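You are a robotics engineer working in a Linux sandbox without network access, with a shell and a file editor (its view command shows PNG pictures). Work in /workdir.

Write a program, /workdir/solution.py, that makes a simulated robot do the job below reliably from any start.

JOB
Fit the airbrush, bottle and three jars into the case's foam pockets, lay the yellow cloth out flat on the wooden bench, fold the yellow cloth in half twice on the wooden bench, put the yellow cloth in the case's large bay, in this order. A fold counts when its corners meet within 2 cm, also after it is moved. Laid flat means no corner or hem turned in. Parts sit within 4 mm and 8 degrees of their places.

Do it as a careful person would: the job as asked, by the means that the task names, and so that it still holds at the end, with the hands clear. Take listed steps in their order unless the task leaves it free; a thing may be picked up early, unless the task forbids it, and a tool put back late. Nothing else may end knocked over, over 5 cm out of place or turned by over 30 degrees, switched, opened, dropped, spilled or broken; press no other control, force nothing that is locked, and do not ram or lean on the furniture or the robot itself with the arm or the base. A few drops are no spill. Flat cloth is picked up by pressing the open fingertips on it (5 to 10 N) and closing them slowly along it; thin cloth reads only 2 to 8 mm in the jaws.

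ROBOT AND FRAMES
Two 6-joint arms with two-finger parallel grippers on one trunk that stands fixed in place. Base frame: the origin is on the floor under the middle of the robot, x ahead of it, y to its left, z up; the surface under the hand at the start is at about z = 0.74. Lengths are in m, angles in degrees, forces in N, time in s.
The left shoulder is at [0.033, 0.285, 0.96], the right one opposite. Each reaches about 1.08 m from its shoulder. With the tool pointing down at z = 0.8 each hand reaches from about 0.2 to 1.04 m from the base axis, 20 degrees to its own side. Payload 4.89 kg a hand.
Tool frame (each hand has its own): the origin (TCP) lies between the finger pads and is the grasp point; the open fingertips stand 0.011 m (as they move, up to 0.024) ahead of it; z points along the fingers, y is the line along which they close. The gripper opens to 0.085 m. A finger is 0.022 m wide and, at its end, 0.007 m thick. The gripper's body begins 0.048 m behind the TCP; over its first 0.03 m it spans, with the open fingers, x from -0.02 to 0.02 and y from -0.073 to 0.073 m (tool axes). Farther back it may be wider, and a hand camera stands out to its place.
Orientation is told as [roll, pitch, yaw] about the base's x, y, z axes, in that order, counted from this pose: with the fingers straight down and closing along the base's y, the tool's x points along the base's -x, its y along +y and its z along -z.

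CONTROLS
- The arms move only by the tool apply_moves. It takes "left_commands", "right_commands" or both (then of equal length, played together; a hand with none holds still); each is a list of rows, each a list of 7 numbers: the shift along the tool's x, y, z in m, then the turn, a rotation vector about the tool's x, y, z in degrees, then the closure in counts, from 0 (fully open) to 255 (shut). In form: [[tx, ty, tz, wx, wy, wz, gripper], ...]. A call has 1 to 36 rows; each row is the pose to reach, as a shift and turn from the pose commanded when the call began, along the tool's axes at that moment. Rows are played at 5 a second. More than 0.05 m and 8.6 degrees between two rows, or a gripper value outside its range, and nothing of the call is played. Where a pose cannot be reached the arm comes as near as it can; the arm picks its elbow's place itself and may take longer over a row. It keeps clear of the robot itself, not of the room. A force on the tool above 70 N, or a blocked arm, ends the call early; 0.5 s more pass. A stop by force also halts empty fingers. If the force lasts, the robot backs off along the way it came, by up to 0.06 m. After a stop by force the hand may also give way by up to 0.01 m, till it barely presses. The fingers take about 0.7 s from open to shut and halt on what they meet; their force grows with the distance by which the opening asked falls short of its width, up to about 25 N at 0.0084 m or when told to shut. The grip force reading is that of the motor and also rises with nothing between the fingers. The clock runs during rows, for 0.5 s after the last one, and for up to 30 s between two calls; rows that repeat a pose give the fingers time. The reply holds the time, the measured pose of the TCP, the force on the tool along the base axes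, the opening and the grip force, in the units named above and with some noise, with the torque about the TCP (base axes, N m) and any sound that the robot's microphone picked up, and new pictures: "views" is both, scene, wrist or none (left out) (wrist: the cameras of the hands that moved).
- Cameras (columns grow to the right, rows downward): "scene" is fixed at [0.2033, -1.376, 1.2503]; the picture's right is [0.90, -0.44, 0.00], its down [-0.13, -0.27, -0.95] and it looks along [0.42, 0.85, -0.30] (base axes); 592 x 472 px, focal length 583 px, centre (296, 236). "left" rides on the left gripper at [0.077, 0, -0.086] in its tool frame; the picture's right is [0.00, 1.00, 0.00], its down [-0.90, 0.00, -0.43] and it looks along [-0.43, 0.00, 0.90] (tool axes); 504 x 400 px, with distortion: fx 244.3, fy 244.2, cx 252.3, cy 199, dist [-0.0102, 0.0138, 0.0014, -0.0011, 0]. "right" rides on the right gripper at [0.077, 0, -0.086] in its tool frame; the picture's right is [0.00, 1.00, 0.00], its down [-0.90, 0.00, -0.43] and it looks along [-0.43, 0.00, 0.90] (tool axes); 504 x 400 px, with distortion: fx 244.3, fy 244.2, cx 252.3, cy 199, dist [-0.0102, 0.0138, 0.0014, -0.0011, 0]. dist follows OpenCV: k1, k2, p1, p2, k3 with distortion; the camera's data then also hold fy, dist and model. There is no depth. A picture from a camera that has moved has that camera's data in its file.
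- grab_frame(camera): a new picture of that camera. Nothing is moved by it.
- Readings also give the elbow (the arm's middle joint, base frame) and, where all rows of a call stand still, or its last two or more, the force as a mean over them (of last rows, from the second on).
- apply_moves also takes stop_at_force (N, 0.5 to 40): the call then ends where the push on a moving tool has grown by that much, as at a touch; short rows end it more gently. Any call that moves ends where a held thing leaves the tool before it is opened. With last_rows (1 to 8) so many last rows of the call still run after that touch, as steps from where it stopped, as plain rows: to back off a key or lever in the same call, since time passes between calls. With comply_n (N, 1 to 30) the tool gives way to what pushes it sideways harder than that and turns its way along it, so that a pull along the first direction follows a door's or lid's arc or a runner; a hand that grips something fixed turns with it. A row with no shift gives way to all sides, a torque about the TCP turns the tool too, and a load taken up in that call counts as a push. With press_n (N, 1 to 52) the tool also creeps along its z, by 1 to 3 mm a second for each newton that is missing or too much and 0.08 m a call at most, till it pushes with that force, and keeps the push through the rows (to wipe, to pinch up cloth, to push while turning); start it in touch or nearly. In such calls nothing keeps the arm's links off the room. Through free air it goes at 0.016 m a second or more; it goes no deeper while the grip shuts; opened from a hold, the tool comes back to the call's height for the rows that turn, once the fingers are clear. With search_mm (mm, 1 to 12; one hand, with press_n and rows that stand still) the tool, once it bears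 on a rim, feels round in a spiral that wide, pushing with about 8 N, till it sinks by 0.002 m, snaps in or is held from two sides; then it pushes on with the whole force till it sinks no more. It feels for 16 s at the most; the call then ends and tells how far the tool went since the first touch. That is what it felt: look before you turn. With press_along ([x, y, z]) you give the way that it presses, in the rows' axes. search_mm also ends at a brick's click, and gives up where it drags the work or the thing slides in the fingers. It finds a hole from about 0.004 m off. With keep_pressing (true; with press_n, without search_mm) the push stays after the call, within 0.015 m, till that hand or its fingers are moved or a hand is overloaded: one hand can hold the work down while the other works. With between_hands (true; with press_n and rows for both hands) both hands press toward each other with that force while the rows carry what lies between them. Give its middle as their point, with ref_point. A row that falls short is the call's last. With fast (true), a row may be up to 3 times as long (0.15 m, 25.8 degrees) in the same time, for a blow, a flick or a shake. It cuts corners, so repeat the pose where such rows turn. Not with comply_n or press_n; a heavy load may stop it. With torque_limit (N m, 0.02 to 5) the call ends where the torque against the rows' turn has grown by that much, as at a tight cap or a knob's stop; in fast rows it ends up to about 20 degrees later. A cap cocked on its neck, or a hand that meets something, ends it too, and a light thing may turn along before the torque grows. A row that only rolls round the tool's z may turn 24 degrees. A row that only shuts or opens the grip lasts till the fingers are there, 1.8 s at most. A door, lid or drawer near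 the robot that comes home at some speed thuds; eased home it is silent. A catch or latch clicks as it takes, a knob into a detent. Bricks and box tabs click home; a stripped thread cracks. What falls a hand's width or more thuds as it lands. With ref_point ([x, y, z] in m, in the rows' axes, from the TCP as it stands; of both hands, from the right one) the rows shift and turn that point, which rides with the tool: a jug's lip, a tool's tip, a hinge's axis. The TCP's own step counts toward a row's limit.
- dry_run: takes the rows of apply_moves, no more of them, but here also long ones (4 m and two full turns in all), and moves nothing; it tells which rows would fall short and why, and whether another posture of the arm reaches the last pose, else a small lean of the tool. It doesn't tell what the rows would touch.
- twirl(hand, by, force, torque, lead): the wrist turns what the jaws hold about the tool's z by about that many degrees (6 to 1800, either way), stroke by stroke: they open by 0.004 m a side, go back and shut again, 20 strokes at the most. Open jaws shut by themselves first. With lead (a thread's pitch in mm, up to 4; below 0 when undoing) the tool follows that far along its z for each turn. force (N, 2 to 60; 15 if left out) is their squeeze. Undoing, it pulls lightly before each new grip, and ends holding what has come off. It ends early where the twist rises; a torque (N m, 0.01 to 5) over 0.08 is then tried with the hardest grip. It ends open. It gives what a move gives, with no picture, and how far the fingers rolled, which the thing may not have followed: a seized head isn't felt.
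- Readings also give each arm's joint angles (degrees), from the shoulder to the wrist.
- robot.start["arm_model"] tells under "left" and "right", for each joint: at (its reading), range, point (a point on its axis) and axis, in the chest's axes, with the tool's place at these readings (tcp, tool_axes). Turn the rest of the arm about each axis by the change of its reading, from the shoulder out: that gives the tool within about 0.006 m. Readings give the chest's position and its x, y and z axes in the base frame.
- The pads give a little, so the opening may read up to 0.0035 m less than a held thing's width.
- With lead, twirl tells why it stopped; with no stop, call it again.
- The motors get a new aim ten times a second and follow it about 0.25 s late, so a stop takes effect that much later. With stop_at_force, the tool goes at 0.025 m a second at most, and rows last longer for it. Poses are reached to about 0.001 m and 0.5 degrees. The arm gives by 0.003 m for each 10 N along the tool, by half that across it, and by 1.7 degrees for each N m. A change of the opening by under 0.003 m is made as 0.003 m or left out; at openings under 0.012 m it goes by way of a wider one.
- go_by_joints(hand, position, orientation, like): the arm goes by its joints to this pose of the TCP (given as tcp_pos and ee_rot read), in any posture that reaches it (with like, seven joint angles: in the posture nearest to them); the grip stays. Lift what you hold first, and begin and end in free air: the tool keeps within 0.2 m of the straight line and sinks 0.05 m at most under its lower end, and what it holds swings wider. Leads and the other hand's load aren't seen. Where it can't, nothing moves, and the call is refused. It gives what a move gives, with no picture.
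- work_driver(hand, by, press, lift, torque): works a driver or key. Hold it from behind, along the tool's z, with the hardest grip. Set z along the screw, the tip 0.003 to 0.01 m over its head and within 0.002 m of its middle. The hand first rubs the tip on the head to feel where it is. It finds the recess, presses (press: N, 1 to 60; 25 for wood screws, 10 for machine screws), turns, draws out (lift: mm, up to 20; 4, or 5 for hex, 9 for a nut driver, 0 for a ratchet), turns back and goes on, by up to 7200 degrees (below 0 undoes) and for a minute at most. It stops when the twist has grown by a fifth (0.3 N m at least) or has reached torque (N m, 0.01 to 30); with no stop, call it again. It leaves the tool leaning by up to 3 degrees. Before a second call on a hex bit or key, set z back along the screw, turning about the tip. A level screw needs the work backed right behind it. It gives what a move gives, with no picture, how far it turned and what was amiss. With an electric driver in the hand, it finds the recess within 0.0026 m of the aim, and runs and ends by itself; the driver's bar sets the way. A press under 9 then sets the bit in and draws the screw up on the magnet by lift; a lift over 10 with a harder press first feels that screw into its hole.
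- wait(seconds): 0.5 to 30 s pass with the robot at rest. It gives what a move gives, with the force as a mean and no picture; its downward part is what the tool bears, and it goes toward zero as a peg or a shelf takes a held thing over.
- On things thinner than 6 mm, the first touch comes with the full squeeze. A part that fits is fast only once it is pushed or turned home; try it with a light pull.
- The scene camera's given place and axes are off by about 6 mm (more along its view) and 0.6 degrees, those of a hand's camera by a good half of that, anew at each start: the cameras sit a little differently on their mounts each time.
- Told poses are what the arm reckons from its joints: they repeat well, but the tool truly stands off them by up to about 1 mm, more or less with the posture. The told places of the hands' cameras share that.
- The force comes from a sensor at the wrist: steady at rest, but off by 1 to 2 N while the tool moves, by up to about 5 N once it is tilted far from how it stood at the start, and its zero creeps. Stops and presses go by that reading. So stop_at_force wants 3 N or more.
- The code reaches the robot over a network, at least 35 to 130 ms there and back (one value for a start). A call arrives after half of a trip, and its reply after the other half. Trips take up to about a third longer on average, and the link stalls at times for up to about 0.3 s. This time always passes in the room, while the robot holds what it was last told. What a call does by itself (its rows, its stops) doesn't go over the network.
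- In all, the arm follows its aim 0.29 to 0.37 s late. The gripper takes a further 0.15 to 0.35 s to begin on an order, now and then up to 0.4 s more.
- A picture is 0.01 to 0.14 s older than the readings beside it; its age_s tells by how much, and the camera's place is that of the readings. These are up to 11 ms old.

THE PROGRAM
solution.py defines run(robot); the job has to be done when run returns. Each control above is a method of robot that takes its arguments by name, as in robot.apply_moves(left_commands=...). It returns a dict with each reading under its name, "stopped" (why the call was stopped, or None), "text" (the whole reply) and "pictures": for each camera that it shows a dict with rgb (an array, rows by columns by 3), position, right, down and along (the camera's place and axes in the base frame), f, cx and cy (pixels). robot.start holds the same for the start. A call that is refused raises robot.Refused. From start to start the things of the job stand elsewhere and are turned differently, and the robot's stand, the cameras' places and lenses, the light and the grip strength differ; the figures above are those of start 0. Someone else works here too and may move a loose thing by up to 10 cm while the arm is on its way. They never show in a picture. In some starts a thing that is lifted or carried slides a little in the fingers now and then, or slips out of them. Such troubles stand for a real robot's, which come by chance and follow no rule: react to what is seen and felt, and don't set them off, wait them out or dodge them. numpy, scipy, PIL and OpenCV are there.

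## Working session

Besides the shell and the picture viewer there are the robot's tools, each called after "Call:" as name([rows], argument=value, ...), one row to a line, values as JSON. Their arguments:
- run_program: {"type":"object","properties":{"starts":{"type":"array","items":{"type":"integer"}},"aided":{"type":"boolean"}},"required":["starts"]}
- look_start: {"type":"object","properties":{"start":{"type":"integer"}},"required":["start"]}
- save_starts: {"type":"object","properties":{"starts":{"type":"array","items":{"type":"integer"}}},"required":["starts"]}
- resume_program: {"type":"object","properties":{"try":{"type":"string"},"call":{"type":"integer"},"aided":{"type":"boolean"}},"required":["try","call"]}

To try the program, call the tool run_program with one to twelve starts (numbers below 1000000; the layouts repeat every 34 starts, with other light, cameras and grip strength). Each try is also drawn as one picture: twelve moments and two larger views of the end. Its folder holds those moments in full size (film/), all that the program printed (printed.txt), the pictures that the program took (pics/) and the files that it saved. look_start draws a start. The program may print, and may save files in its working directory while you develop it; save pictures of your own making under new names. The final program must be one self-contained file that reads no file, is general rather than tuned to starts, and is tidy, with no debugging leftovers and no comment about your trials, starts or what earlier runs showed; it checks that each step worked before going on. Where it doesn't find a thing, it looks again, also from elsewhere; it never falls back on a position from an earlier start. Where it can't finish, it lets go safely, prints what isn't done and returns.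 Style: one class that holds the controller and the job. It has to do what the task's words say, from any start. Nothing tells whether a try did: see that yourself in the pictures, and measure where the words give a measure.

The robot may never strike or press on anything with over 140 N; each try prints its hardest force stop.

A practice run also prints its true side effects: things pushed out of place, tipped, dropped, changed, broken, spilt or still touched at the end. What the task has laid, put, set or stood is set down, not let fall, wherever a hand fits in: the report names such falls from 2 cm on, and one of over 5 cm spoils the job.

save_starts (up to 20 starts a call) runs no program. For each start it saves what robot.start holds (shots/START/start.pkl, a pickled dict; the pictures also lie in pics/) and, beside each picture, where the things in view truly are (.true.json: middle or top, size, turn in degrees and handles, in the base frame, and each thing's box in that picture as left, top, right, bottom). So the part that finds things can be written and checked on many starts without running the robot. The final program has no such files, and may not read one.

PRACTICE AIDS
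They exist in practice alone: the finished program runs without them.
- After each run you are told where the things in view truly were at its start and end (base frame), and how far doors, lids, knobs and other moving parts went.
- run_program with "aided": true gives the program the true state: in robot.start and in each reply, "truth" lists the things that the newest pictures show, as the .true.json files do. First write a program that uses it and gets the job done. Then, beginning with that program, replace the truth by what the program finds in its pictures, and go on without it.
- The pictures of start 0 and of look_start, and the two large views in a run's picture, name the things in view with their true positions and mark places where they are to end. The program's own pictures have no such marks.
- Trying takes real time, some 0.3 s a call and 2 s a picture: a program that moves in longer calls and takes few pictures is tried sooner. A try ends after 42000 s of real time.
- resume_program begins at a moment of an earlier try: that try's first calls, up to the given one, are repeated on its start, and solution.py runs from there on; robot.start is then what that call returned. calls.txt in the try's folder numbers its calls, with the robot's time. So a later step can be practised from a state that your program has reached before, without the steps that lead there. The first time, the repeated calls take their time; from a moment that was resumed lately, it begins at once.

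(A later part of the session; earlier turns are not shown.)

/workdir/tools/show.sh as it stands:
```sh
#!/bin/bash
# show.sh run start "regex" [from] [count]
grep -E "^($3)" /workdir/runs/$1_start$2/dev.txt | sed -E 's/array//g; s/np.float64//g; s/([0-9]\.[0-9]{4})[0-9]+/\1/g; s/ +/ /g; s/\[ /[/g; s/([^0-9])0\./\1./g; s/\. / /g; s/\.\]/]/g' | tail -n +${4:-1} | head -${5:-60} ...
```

Call:
run_program(starts=[0,1,2,8,13,17], aided=true)

```text
start 0: the program ran to its end; ended at 627 s after 347 calls; force stops 0; side effects: none; picture: runs/011_start0/film.png
truly, at the start (base frame, m): airbrush case middle [0.612, -0.297, 0.755], turned 159.0 degrees; airbrush middle [0.517, 0.385, 0.755], turned -85.0 degrees; mixing jar middle [0.477, 0.232, 0.756], turned -1.0 degrees; mixing jar middle [0.593, 0.311, 0.771], turned -160.0 degrees; mixing jar middle [0.604, 0.443, 0.771], turned -65.0 degrees; cleaner bottle middle [0.706, 0.234, 0.759], turned -180.0 degrees; yellow cloth middle [0.623, 0.065, 0.765], its own corners [[0.606, 0.04, 0.741], [0.685, -0.051, 0.745], [0.603, 0.175, 0.757], [0.582, 0.178, 0.741]], 20% lying open; wooden bench top [0.795, 0.045, 0.74], turned -90.0 degrees; case's large bay top [0.589, -0.358, 0.744], turned 159.0 degrees; airbrush board middle [0.583, 0.391, 0.744], turned -85.0 degrees
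truly, at the end (base frame, m): airbrush case middle [0.611, -0.295, 0.755], turned 159.0 degrees; airbrush middle [0.661, -0.174, 0.759], turned 160.0 degrees; mixing jar middle [0.717, -0.263, 0.775], turned -163.0 degrees; mixing jar middle [0.665, -0.245, 0.775], turned -47.0 degrees; mixing jar middle [0.612, -0.223, 0.775], turned 80.0 degrees; cleaner bottle middle [0.557, -0.201, 0.794], turned 66.0 degrees; yellow cloth middle [0.623, 0.065, 0.765], its own corners [[0.606, 0.04, 0.741], [0.685, -0.051, 0.745], [0.603, 0.175, 0.757], [0.582, 0.178, 0.741]], 20% lying open; wooden bench top [0.795, 0.045, 0.74], turned -90.0 degrees; case's large bay top [0.588, -0.356, 0.744], turned 159.0 degrees; airbrush board middle [0.583, 0.391, 0.744], turned -85.0 degrees
trying again: the jar couldn't be put where it was to go
trying again: the jar couldn't be put where it was to go
packed 626

start 1: the program ran to its end; ended at 773 s after 460 calls; force stops 0; side effects: none; picture: runs/011_start1/film.png
truly, at the start (base frame, m): airbrush case middle [0.598, -0.149, 0.755], turned 5.0 degrees; airbrush middle [0.443, 0.42, 0.755], turned -79.0 degrees; mixing jar middle [0.46, 0.577, 0.756], turned 11.0 degrees; mixing jar middle [0.559, 0.584, 0.756], turned -167.0 degrees; mixing jar middle [0.579, 0.497, 0.771], turned -79.0 degrees; cleaner bottle middle [0.531, 0.353, 0.79], turned 48.0 degrees; yellow cloth middle [0.624, 0.199, 0.766], its own corners [[0.605, 0.173, 0.745], [0.681, 0.086, 0.742], [0.578, 0.276, 0.772], [0.572, 0.309, 0.741]], 20% lying open; wooden bench top [0.745, 0.095, 0.74], turned -90.0 degrees; case's large bay top [0.592, -0.084, 0.744], turned 5.0 degrees; airbrush board middle [0.507, 0.432, 0.744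], turned -79.0 degrees
truly, at the end (base frame, m): airbrush case middle [0.598, -0.15, 0.755], turned 5.0 degrees; airbrush middle [0.606, -0.282, 0.759], turned 5.0 degrees; mixing jar middle [0.508, 0.107, 0.763], turned -115.0 degrees; mixing jar middle [0.539, 0.11, 0.763], turned 40.0 degrees; mixing jar middle [0.628, -0.214, 0.775], turned -103.0 degrees; cleaner bottle middle [0.505, 0.108, 0.828], turned -169.0 degrees; yellow cloth middle [0.624, 0.199, 0.766], its own corners [[0.605, 0.173, 0.745], [0.681, 0.086, 0.742], [0.578, 0.276, 0.772], [0.572, 0.309, 0.741]], 20% lying open; wooden bench top [0.745, 0.095, 0.74], turned -90.0 degrees; case's large bay top [0.592, -0.085, 0.744], turned 5.0 degrees; airbrush board middle [0.507, 0.432, 0.744], turned -79.0 degrees; hut roof middle [0.668, -0.645, 0.772], turned -90.0 degrees; end wall middle [0.74, -0.645, 0.776], turned -90.0 degrees
ERR Trouble('not every part is in its pocket')

start 2: the program ran to its end; ended at 760 s after 432 calls; force stops 0; side effects: none; picture: runs/011_start2/film.png
truly, at the start (base frame, m): airbrush case middle [0.455, -0.26, 0.755], turned -176.0 degrees; airbrush middle [0.329, 0.294, 0.755], turned 11.0 degrees; mixing jar middle [0.481, 0.526, 0.756], turned -178.0 degrees; mixing jar middle [0.561, 0.483, 0.771], turned -72.0 degrees; mixing jar middle [0.614, 0.397, 0.756], turned -93.0 degrees; cleaner bottle middle [0.544, 0.228, 0.759], turned 1.0 degrees; yellow cloth middle [0.531, 0.077, 0.765], its own corners [[0.521, 0.06, 0.745], [0.605, -0.02, 0.743], [0.513, 0.168, 0.761], [0.513, 0.194, 0.741]], 20% lying open; wooden bench top [0.645, 0.045, 0.74], turned -90.0 degrees; case's large bay top [0.46, -0.325, 0.744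], turned -176.0 degrees; airbrush board middle [0.445, 0.385, 0.744], turned -90.0 degrees; teal club t-shirt middle [0.747, 0.432, 0.784], its own corners (two of the hem, then the upper outer ends) [[0.653, 0.424, 0.743], [0.758, 0.452, 0.742], [0.666, 0.304, 0.752], [0.678, 0.492, 0.741]], the middle of its top edge [0.857, 0.401, 0.744], 12% lying open
truly, at the end (base frame, m): airbrush case middle [0.456, -0.259, 0.755], turned -176.0 degrees; airbrush middle [0.451, -0.13, 0.759], turned -176.0 degrees; mixing jar middle [0.623, -0.14, 0.763], turned 0.0 degrees; mixing jar middle [0.648, 0.002, 0.763], turned -76.0 degrees; mixing jar middle [0.426, -0.194, 0.775], turned -138.0 degrees; cleaner bottle middle [0.368, -0.196, 0.794], turned -21.0 degrees; yellow cloth middle [0.531, 0.077, 0.765], its own corners [[0.521, 0.06, 0.745], [0.605, -0.02, 0.743], [0.513, 0.168, 0.761], [0.513, 0.194, 0.741]], 20% lying open; wooden bench top [0.645, 0.045, 0.74], turned -90.0 degrees; case's large bay top [0.46, -0.324, 0.744], turned -176.0 degrees; airbrush board middle [0.445, 0.385, 0.744], turned -90.0 degrees; teal club t-shirt middle [0.747, 0.432, 0.784], its own corners (two of the hem, then the upper outer ends) [[0.653, 0.424, 0.743], [0.758, 0.452, 0.742], [0.666, 0.304, 0.752], [0.678, 0.492, 0.741]], the middle of its top edge [0.857, 0.401, 0.744], 12% lying open
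trying again: the jar has moved
trying again: the jar was lost on the way
trying again: the jar was lost on the way
trying again: the jar has moved
ERR SystemError('real time is up')

start 8: the program ran to its end; ended at 779 s after 461 calls; force stops 0; side effects: none; picture: runs/011_start8/film.png
truly, at the start (base frame, m): airbrush case middle [0.465, -0.162, 0.755], turned 11.0 degrees; airbrush middle [0.329, 0.317, 0.753], turned -41.0 degrees; mixing jar middle [0.533, 0.529, 0.756], turned 179.0 degrees; mixing jar middle [0.442, 0.455, 0.771], turned -5.0 degrees; mixing jar middle [0.541, 0.237, 0.756], turned -176.0 degrees; cleaner bottle middle [0.56, 0.375, 0.79], turned 152.0 degrees; yellow cloth middle [0.478, 0.113, 0.765], its own corners [[0.434, 0.112, 0.741], [0.518, 0.043, 0.753], [0.49, 0.21, 0.772], [0.464, 0.224, 0.741]], 17% lying open; wooden bench top [0.645, 0.045, 0.74], turned -90.0 degrees; case's large bay top [0.453, -0.097, 0.744], turned 11.0 degrees; airbrush board middle [0.452, 0.379, 0.744], turned -87.0 degrees; teal club t-shirt middle [0.747, 0.432, 0.784], its own corners (two of the hem, then the upper outer ends) [[0.653, 0.424, 0.743], [0.758, 0.452, 0.742], [0.666, 0.304, 0.752], [0.678, 0.492, 0.741]], the middle of its top edge [0.857, 0.401, 0.744], 12% lying open
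truly, at the end (base frame, m): airbrush case middle [0.464, -0.162, 0.755], turned 11.0 degrees; airbrush middle [0.484, -0.29, 0.759], turned 10.0 degrees; mixing jar middle [0.446, -0.232, 0.775], turned 106.0 degrees; mixing jar middle [0.5, -0.221, 0.775], turned -22.0 degrees; mixing jar middle [0.634, 0.009, 0.763], turned -4.0 degrees; cleaner bottle middle [0.56, -0.213, 0.794], turned 148.0 degrees; yellow cloth middle [0.478, 0.113, 0.765], its own corners [[0.434, 0.112, 0.741], [0.518, 0.043, 0.753], [0.49, 0.21, 0.772], [0.464, 0.224, 0.741]], 17% lying open; wooden bench top [0.645, 0.045, 0.74], turned -90.0 degrees; case's large bay top [0.452, -0.097, 0.744], turned 11.0 degrees; teal club t-shirt middle [0.747, 0.432, 0.784], its own corners (two of the hem, then the upper outer ends) [[0.653, 0.424, 0.743], [0.758, 0.452, 0.742], [0.666, 0.304, 0.752], [0.678, 0.492, 0.741]], the middle of its top edge [0.857, 0.401, 0.744], 12% lying open; airbrush board middle [0.452, 0.379, 0.744], turned -87.0 degrees
trying again: the jar has moved
trying again: the jar couldn't be put where it was to go
trying again: the jar couldn't be put where it was to go
trying again: the jar couldn't be put where it was to go
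ERR SystemError('real time is up')

start 13: the program ran to its end; ended at 702 s after 395 calls; force stops 0; side effects: none; picture: runs/011_start13/film.png
truly, at the start (base frame, m): airbrush case middle [0.608, -0.224, 0.755], turned -106.0 degrees; airbrush middle [0.529, 0.485, 0.755], turned -90.0 degrees; mixing jar middle [0.52, 0.635, 0.756], turned -6.0 degrees; mixing jar middle [0.649, 0.344, 0.756], turned -179.0 degrees; mixing jar middle [0.711, 0.535, 0.771], turned -114.0 degrees; cleaner bottle middle [0.784, 0.434, 0.759], turned 92.0 degrees; yellow cloth middle [0.619, 0.151, 0.768], its own corners [[0.603, 0.14, 0.741], [0.655, 0.038, 0.754], [0.646, 0.214, 0.775], [0.6, 0.266, 0.741]], 21% lying open; wooden bench top [0.795, 0.145, 0.74], turned -90.0 degrees; case's large bay top [0.672, -0.243, 0.744], turned -106.0 degrees; airbrush board middle [0.595, 0.485, 0.744], turned -90.0 degrees
truly, at the end (base frame, m): airbrush case middle [0.612, -0.225, 0.755], turned -109.0 degrees; airbrush middle [0.492, -0.179, 0.759], turned -108.0 degrees; mixing jar middle [0.542, -0.227, 0.775], turned -36.0 degrees; mixing jar middle [0.649, 0.344, 0.756], turned -179.0 degrees; mixing jar middle [0.706, 0.5, 0.771], turned -109.0 degrees; cleaner bottle middle [0.52, -0.282, 0.794], turned -103.0 degrees; yellow cloth middle [0.619, 0.151, 0.768], its own corners [[0.603, 0.14, 0.741], [0.655, 0.038, 0.754], [0.646, 0.214, 0.775], [0.6, 0.266, 0.741]], 21% lying open; wooden bench top [0.795, 0.145, 0.74], turned -90.0 degrees; case's large bay top [0.674, -0.246, 0.744], turned -109.0 degrees; airbrush board middle [0.595, 0.485, 0.744], turned -90.0 degrees; teal club t-shirt middle [0.897, 0.532, 0.784], its own corners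 (two of the hem, then the upper outer ends) [[0.803, 0.524, 0.743], [0.908, 0.551, 0.742], [0.816, 0.403, 0.752], [0.828, 0.592, 0.741]], the middle of its top edge [1.007, 0.501, 0.744], 12% lying open; hut roof middle [0.718, -0.595, 0.772], turned -90.0 degrees
trying again: the jar has moved
trying again: the jar was lost on the way
trying again: the jar couldn't be put where it was to go
ERR SystemError('real time is up')

start 17: the program ran to its end; ended at 349 s after 340 calls; force stops 0; side effects: none; picture: runs/011_start17/film.png
truly, at the start (base frame, m): airbrush case middle [0.581, -0.252, 0.755], turned -165.0 degrees; airbrush middle [0.428, 0.506, 0.756], turned -48.0 degrees; mixing jar middle [0.711, 0.419, 0.756], turned -81.0 degrees; mixing jar middle [0.467, 0.288, 0.756], turned 5.0 degrees; mixing jar middle [0.614, 0.507, 0.771], turned 23.0 degrees; cleaner bottle middle [0.589, 0.357, 0.79], turned 179.0 degrees; yellow cloth middle [0.633, 0.134, 0.765], its own corners [[0.607, 0.151, 0.742], [0.653, 0.045, 0.744], [0.642, 0.211, 0.77], [0.608, 0.241, 0.741]], 18% lying open; wooden bench top [0.745, 0.095, 0.74], turned -90.0 degrees; case's large bay top [0.597, -0.315, 0.744], turned -165.0 degrees; airbrush board middle [0.541, 0.434, 0.744], turned -92.0 degrees; teal club t-shirt middle [0.847, 0.482, 0.784], its own corners (two of the hem, then the upper outer ends) [[0.753, 0.474, 0.743], [0.858, 0.502, 0.742], [0.766, 0.354, 0.752], [0.778, 0.542, 0.741]], the middle of its top edge [0.957, 0.451, 0.744], 12% lying open
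truly, at the end (base frame, m): airbrush case middle [0.581, -0.252, 0.755], turned -165.0 degrees; airbrush middle [0.428, 0.506, 0.756], turned -48.0 degrees; mixing jar middle [0.711, 0.419, 0.756], turned -81.0 degrees; mixing jar middle [0.467, 0.288, 0.756], turned 5.0 degrees; mixing jar middle [0.614, 0.507, 0.771], turned 23.0 degrees; cleaner bottle middle [0.589, 0.357, 0.79], turned 179.0 degrees; yellow cloth middle [0.633, 0.134, 0.765], its own corners [[0.607, 0.151, 0.742], [0.653, 0.045, 0.744], [0.642, 0.211, 0.77], [0.608, 0.241, 0.741]], 18% lying open; wooden bench top [0.745, 0.095, 0.74], turned -90.0 degrees; case's large bay top [0.597, -0.315, 0.744], turned -165.0 degrees; teal club t-shirt middle [0.847, 0.482, 0.784], its own corners (two of the hem, then the upper outer ends) [[0.753, 0.474, 0.743], [0.858, 0.502, 0.742], [0.766, 0.354, 0.752], [0.778, 0.542, 0.741]], the middle of its top edge [0.957, 0.451, 0.744], 12% lying open; airbrush board middle [0.541, 0.434, 0.744], turned -92.0 degrees
trying again: the case isn't to be seen
trying again: the case isn't to be seen
trying again: the case isn't to be seen
trying again: the case isn't to be seen
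trying again: the case isn't to be seen
trying again: the case isn't to be seen
trying again: the case isn't to be seen
trying again: the case isn't to be seen
trying again: the case isn't to be seen
trying again: the case isn't to be seen
trying again: the case isn't to be seen
trying again: the case isn't to be seen
trying again: the case isn't to be seen
trying again: the case isn't to be seen
trying again: the case isn't to be seen
trying again: the case isn't to be seen
trying again: the case isn't to be seen
trying again: the case isn't to be seen
trying again: the case isn't to be seen
trying again: the case isn't to be seen
trying again: the case isn't to be seen
trying again: the case isn't to be seen
ERR Trouble('not every part is in its pocket')
```

```bash
cd /workdir; grep -h ^TIME runs/011_start*/dev.txt; echo "== 1"; W=150 tools/show.sh 011 1 "CASE|TAKE|LOWER|SITS|EMPTY|PRINT|SEARCH" 1 62; echo "== 17"; tools/show.sh 011 17 "CASE" 1 3
```

```text
TIME 1637 {'apply_moves': 1183, 'wait': 216, 'grab_frame': 80} cpu 121 pictures 88
TIME 1716 {'apply_moves': 1284, 'wait': 221, 'grab_frame': 79} cpu 100 pictures 92
TIME 1801 {'apply_moves': 1264, 'wait': 227, 'grab_frame': 93} cpu 177 pictures 105
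TIME 871 {'apply_moves': 369, 'wait': 299, 'grab_frame': 126} cpu 65 pictures 136
TIME 1801 {'apply_moves': 1210, 'wait': 267, 'grab_frame': 114} cpu 172 pictures 117
TIME 1802 {'apply_moves': 1259, 'wait': 260, 'grab_frame': 113} cpu 137 pictures 117
== 1
CASE [.5972 -.1518 5.6459] .69 [-.8 -2.8] .6
SEARCH 0 ['airbrush .86 at [.443 .42 .755] tilt 0 err [-.1 -.1  ] true tilt 2', 'bottle .79 at [.532 .353 .79 ] tilt 0 err [.8 -.3  ] true tilt 0', 'j
TAKE airbrush .89 at [.443 .42 .755] tilt 0 err [-.1 .2  ] true tilt 2 left slant 0 gap .011
LOWER -.3 [.1 .2 .6]
TAKE airbrush .75 at [.465 .169 .747] tilt 0 err [.3 -.6  ] true tilt 2 right slant 0 gap .011
CASE [.5972 -.1503 5.6248] .52 [-.8 -1.3] .6
LOWER -.7 [.7 .2 .2]
CASE [.5969 -.1513 5.5054] .54 [-1.1 -1.3] .5
SITS 0 True airbrush .76 at [.606 -.282 .76 ] tilt 2 err [-.3 .2 .7] true tilt 2 off [1.3 -.9 -.8]
TAKE jar .61 at [.579 .497 .771] tilt 0 err [.6 -.3  ] true tilt 0 left slant 0 gap .033
CASE [.5982 -.1505 5.3879] .49 [.2 -.5] .4
LOWER -1.8 [.5  .7]
CASE [.5987 -.1514 5.4773] .52 [.7 -1.4] .5
SITS 2 True jar .40 at [.629 -.214 .774] tilt 1 err [1.1 -.1 -1.3] true tilt 0 off [.3 .4 -2.8]
TAKE jar .71 at [.56 .583 .756] tilt 90 err [1.1 -.7  ] true tilt 90 left slant 110 gap .025
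LOWER .0 [1 -.5 .8]
TAKE jar .60 at [.483 .111 .756] tilt 90 err [1.5 1.1  ] true tilt 90 left slant 55 gap .017
LOWER -1.1 [-1.9 .6 .4]
TAKE jar .58 at [.46 .576 .756] tilt 90 err [.4 -.7  ] true tilt 90 left slant 90 gap .022
LOWER 3.1 [-.1 .4 .6]
TAKE jar .59 at [.481 .11 .756] tilt 90 err [1.3 .5  ] true tilt 90 left slant 55 gap .018
LOWER -.2 [-2  .3]
TAKE bottle .70 at [.531 .354 .79 ] tilt 0 err [.3 1.2  ] true tilt 0 left slant 0 gap .091
LOWER 30.1 [-.1 .2  ]
TAKE bottle .79 at [.505 .11 .828] tilt 0 err [.4 -.4 .5] true tilt 0 left slant 0 gap .117
LOWER 26.4 [.1  -.7]
TAKE bottle .75 at [.505 .11 .829] tilt 1 err [.7 .2 1 ] true tilt 0 left slant 0 gap .117
LOWER 22.8 [.7 -.5 1.1]
TAKE bottle .74 at [.504 .11 .829] tilt 1 err [1.7 .3 1 ] true tilt 0 left slant 0 gap .117
LOWER 25.0 [.7 .6 -.5]
TAKE bottle .74 at [.504 .11 .829] tilt 1 err [.8 -.5 1 ] true tilt 0 left slant 0 gap .117
LOWER 30.8 [.6 .6 -.7]
TAKE bottle .75 at [.505 .108 .829] tilt 0 err [.9 -.5 .5] true tilt 0 left slant 0 gap .116
LOWER 23.0 [1.3 -.1 2.1]
TAKE bottle .75 at [.504 .109 .829] tilt 0 err [.4 -.7 .6] true tilt 0 left slant 0 gap .117
LOWER 23.0 [.3 .3 2.7]
TAKE bottle .75 at [.504 .109 .829] tilt 0 err [1.1 .1 .6] true tilt 0 left slant 0 gap .117
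LOWER 31.1 [.6 -.1 -.7]
TAKE bottle .75 at [.505 .11 .829] tilt 1 err [1.6 -.4 .6] true tilt 0 left slant 0 gap .117
LOWER 29.9 [.4 .3 -.2]
TAKE bottle .77 at [.506 .109 .828] tilt 1 err [1.6 -.2 .4] true tilt 0 left slant 0 gap .116
LOWER 23.1 [.6 -.5 2.2]
TAKE bottle .76 at [.504 .11 .829] tilt 1 err [1.1 -.5 .9] true tilt 0 left slant 0 gap .117
LOWER 30.9 [.1 .4 -.7]
PRINT ERR Trouble('not every part is in its pocket')
== 17
```

```bash
cd /workdir && for s in 0 8 13 2; do echo "== $s"; grep -E "^(CASE|TAKE|LOWER|SITS|EMPTY|PRINT)" runs/011_start$s/dev.txt | grep -B3 "^PRINT" | sed -E 's/ +/ /g; s/([^0-9])0\./\1./g' | cut -c1-140 | head -20; done
```

```text
== 0
TAKE jar .44 at [ .516 -.028 .763] tilt 0 err [.5 .5 . ] true tilt 0 right slant 0 gap .044
CASE [ .6106 -.2899 157.7057] .28 [-.4 5.1] -1.3
LOWER -.2 [.3 .1 1.4]
PRINT trying again: the jar couldn't be put where it was to go
--
TAKE jar .44 at [ .516 -.028 .763] tilt 0 err [ .5 -.2 . ] true tilt 0 right slant 0 gap .044
CASE [ .6109 -.2896 157.6882] .29 [-.1 5.4] -1.3
LOWER -.6 [.4 .4 .7]
PRINT trying again: the jar couldn't be put where it was to go
--
SITS 2 True jar .46 at [ .612 -.222 .775] tilt 0 err [-. 1.2 -.4] true tilt 0 off [-.3 1.7 -1.9]
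SITS 3 True jar .25 at [ .664 -.243 .776] tilt 1 err [-.5 2.1 1. ] true tilt 0 off [ . .2 -.5]
SITS 4 True jar .37 at [ .717 -.261 .78 ] tilt 1 err [-.4 1.6 5.1] true tilt 0 off [-.1 1.4 3.6]
PRINT packed 626
== 8
CASE [ .462 -.1605 10.8294] .35 [-2. 1.5] -.2
SITS 3 False jar .25 at [ .443 -.232 .775] tilt 1 err [-1. -.2 -.5] true tilt 0 off [-. -1.2 -2. ]
TAKE jar .25 at [ .443 -.232 .775] tilt 1 err [-1. -.2 -.5] true tilt 0 right slant 0 gap .007
PRINT trying again: the jar has moved
--
CASE [ .4629 -.1615 10.6899] .33 [-1.1 .5] -.3
LOWER 34.9 [ .5 -.4 2.7]
LOWER -6.5 [ .1 .2 -.5]
PRINT trying again: the jar couldn't be put where it was to go
--
CASE [ .463 -.1618 10.6783] .32 [-1. .2] -.3
LOWER 35.2 [ .7 -.3 2.4]
LOWER -5.3 [-.1 .1 .3]
PRINT trying again: the jar couldn't be put where it was to go
--
CASE [ .4631 -.1619 10.729 ] .33 [-.9 .1] -.3
LOWER 23.2 [ 1. -.5 .3]
LOWER -6.6 [-.1 .8 -.2]
PRINT trying again: the jar couldn't be put where it was to go
CASE [ .4613 -.1615 10.687 ] .41 [-2.7 .5] -.3
== 13
CASE [ .6125 -.2212 -108.4577] .47 [.5 3.8] .5
SITS 2 False jar .21 at [ .541 -.223 .775] tilt 0 err [ .5 2.7 -.1] true tilt 0 off [-1.2 -.2 -1.6]
TAKE jar .21 at [ .541 -.223 .775] tilt 0 err [ .5 2.7 -.1] true tilt 0 left slant 0 gap .008
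PRINT trying again: the jar has moved
CASE [ .6098 -.2245 251.3533] .58 [-2.2 .5] .4
TAKE jar .55 at [.711 .534 .771] tilt 0 err [-.1 -.7 . ] true tilt 0 left slant 0 gap .029
PRINT trying again: the jar was lost on the way
--
CASE [ .611 -.222 -108.4314] .35 [-1. 3.] .6
LOWER 44.0 [-.3 .2 4.7]
LOWER -.5 [1. .1 .4]
PRINT trying again: the jar couldn't be put where it was to go
CASE [ .6099 -.2247 251.3701] .58 [-2.1 .3] .4
PRINT ERR SystemError('real time is up')
== 2
CASE [ .456 -.2586 -175.739 ] .37 [. .4] .3
SITS 2 False jar .18 at [ .427 -.194 .774] tilt 1 err [ .5 .2 -.9] true tilt 0 off [-.8 1. -2.4]
TAKE jar .18 at [ .427 -.194 .774] tilt 1 err [ .5 .2 -.9] true tilt 0 right slant 0 gap .005
PRINT trying again: the jar has moved
CASE [ .4531 -.2584 184.0421] .54 [-2.9 .6] .0
TAKE jar .51 at [.562 .483 .771] tilt 0 err [ .9 -.3 . ] true tilt 0 left slant 0 gap .020
PRINT trying again: the jar was lost on the way
CASE [ .4529 -.2582 183.9248] .51 [-3.1 .8] -.1
TAKE jar .64 at [.482 .525 .756] tilt 90 err [ .9 -1.1 . ] true tilt 90 left slant 110 gap .025
PRINT trying again: the jar was lost on the way
--
TAKE jar .87 at [.373 .351 .764] tilt 90 err [1.5 .3 . ] true tilt 90 right slant 65 gap .023
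LOWER -1.3 [-.1 .8 .7]
TAKE jar .42 at [ .66 -.09 .763] tilt 0 err [-.2 -.7 . ] true tilt 0 left slant 0 gap .041
PRINT trying again: the jar has moved
CASE [ .4534 -.2583 184.0649] .52 [-2.6 .7] .1
TAKE jar .44 at [.649 .002 .763] tilt 0 err [ .9 -.4 . ] true tilt 0 right slant 0 gap .075
PRINT ERR SystemError('real time is up')
```

```bash
cd /workdir && ls && wc -l src/*.py exp/*.py tools/*.py
```

```text
exp
pics
runs
shots
solution.py
src
start0
tools
v
   135 src/00_head.py
    40 src/05_camera.py
    91 src/06_colour.py
    81 src/07_edges.py
   109 src/08_things.py
   211 src/09_parts.py
    20 src/10_class.py
    93 src/20_arm.py
   134 src/30_motion.py
    87 src/40_look.py
   318 src/50_pack.py
    16 src/60_space.py
   125 src/70_air.py
    97 src/75_lay.py
    83 src/dev.py
    37 exp/c1.py
    63 exp/c2.py
    35 exp/c3.py
    56 exp/c4.py
    61 exp/c5.py
    59 exp/common.py
    26 exp/d1.py
     2 exp/p1.py
     8 tools/build.py
    10 tools/dry.py
     6 tools/ed.py
    23 tools/fake.py
    60 tools/lib.py
    16 tools/mont.py
    11 tools/sheet.py
    27 tools/t_cal.py
    53 tools/t_case.py
    17 tools/t_close.py
    63 tools/t_fing.py
    12 tools/t_ik.py
    10 tools/t_plan.py
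    27 tools/t_space.py
    13 tools/t_survey.py
    29 tools/t_wall.py
  2364 total
```

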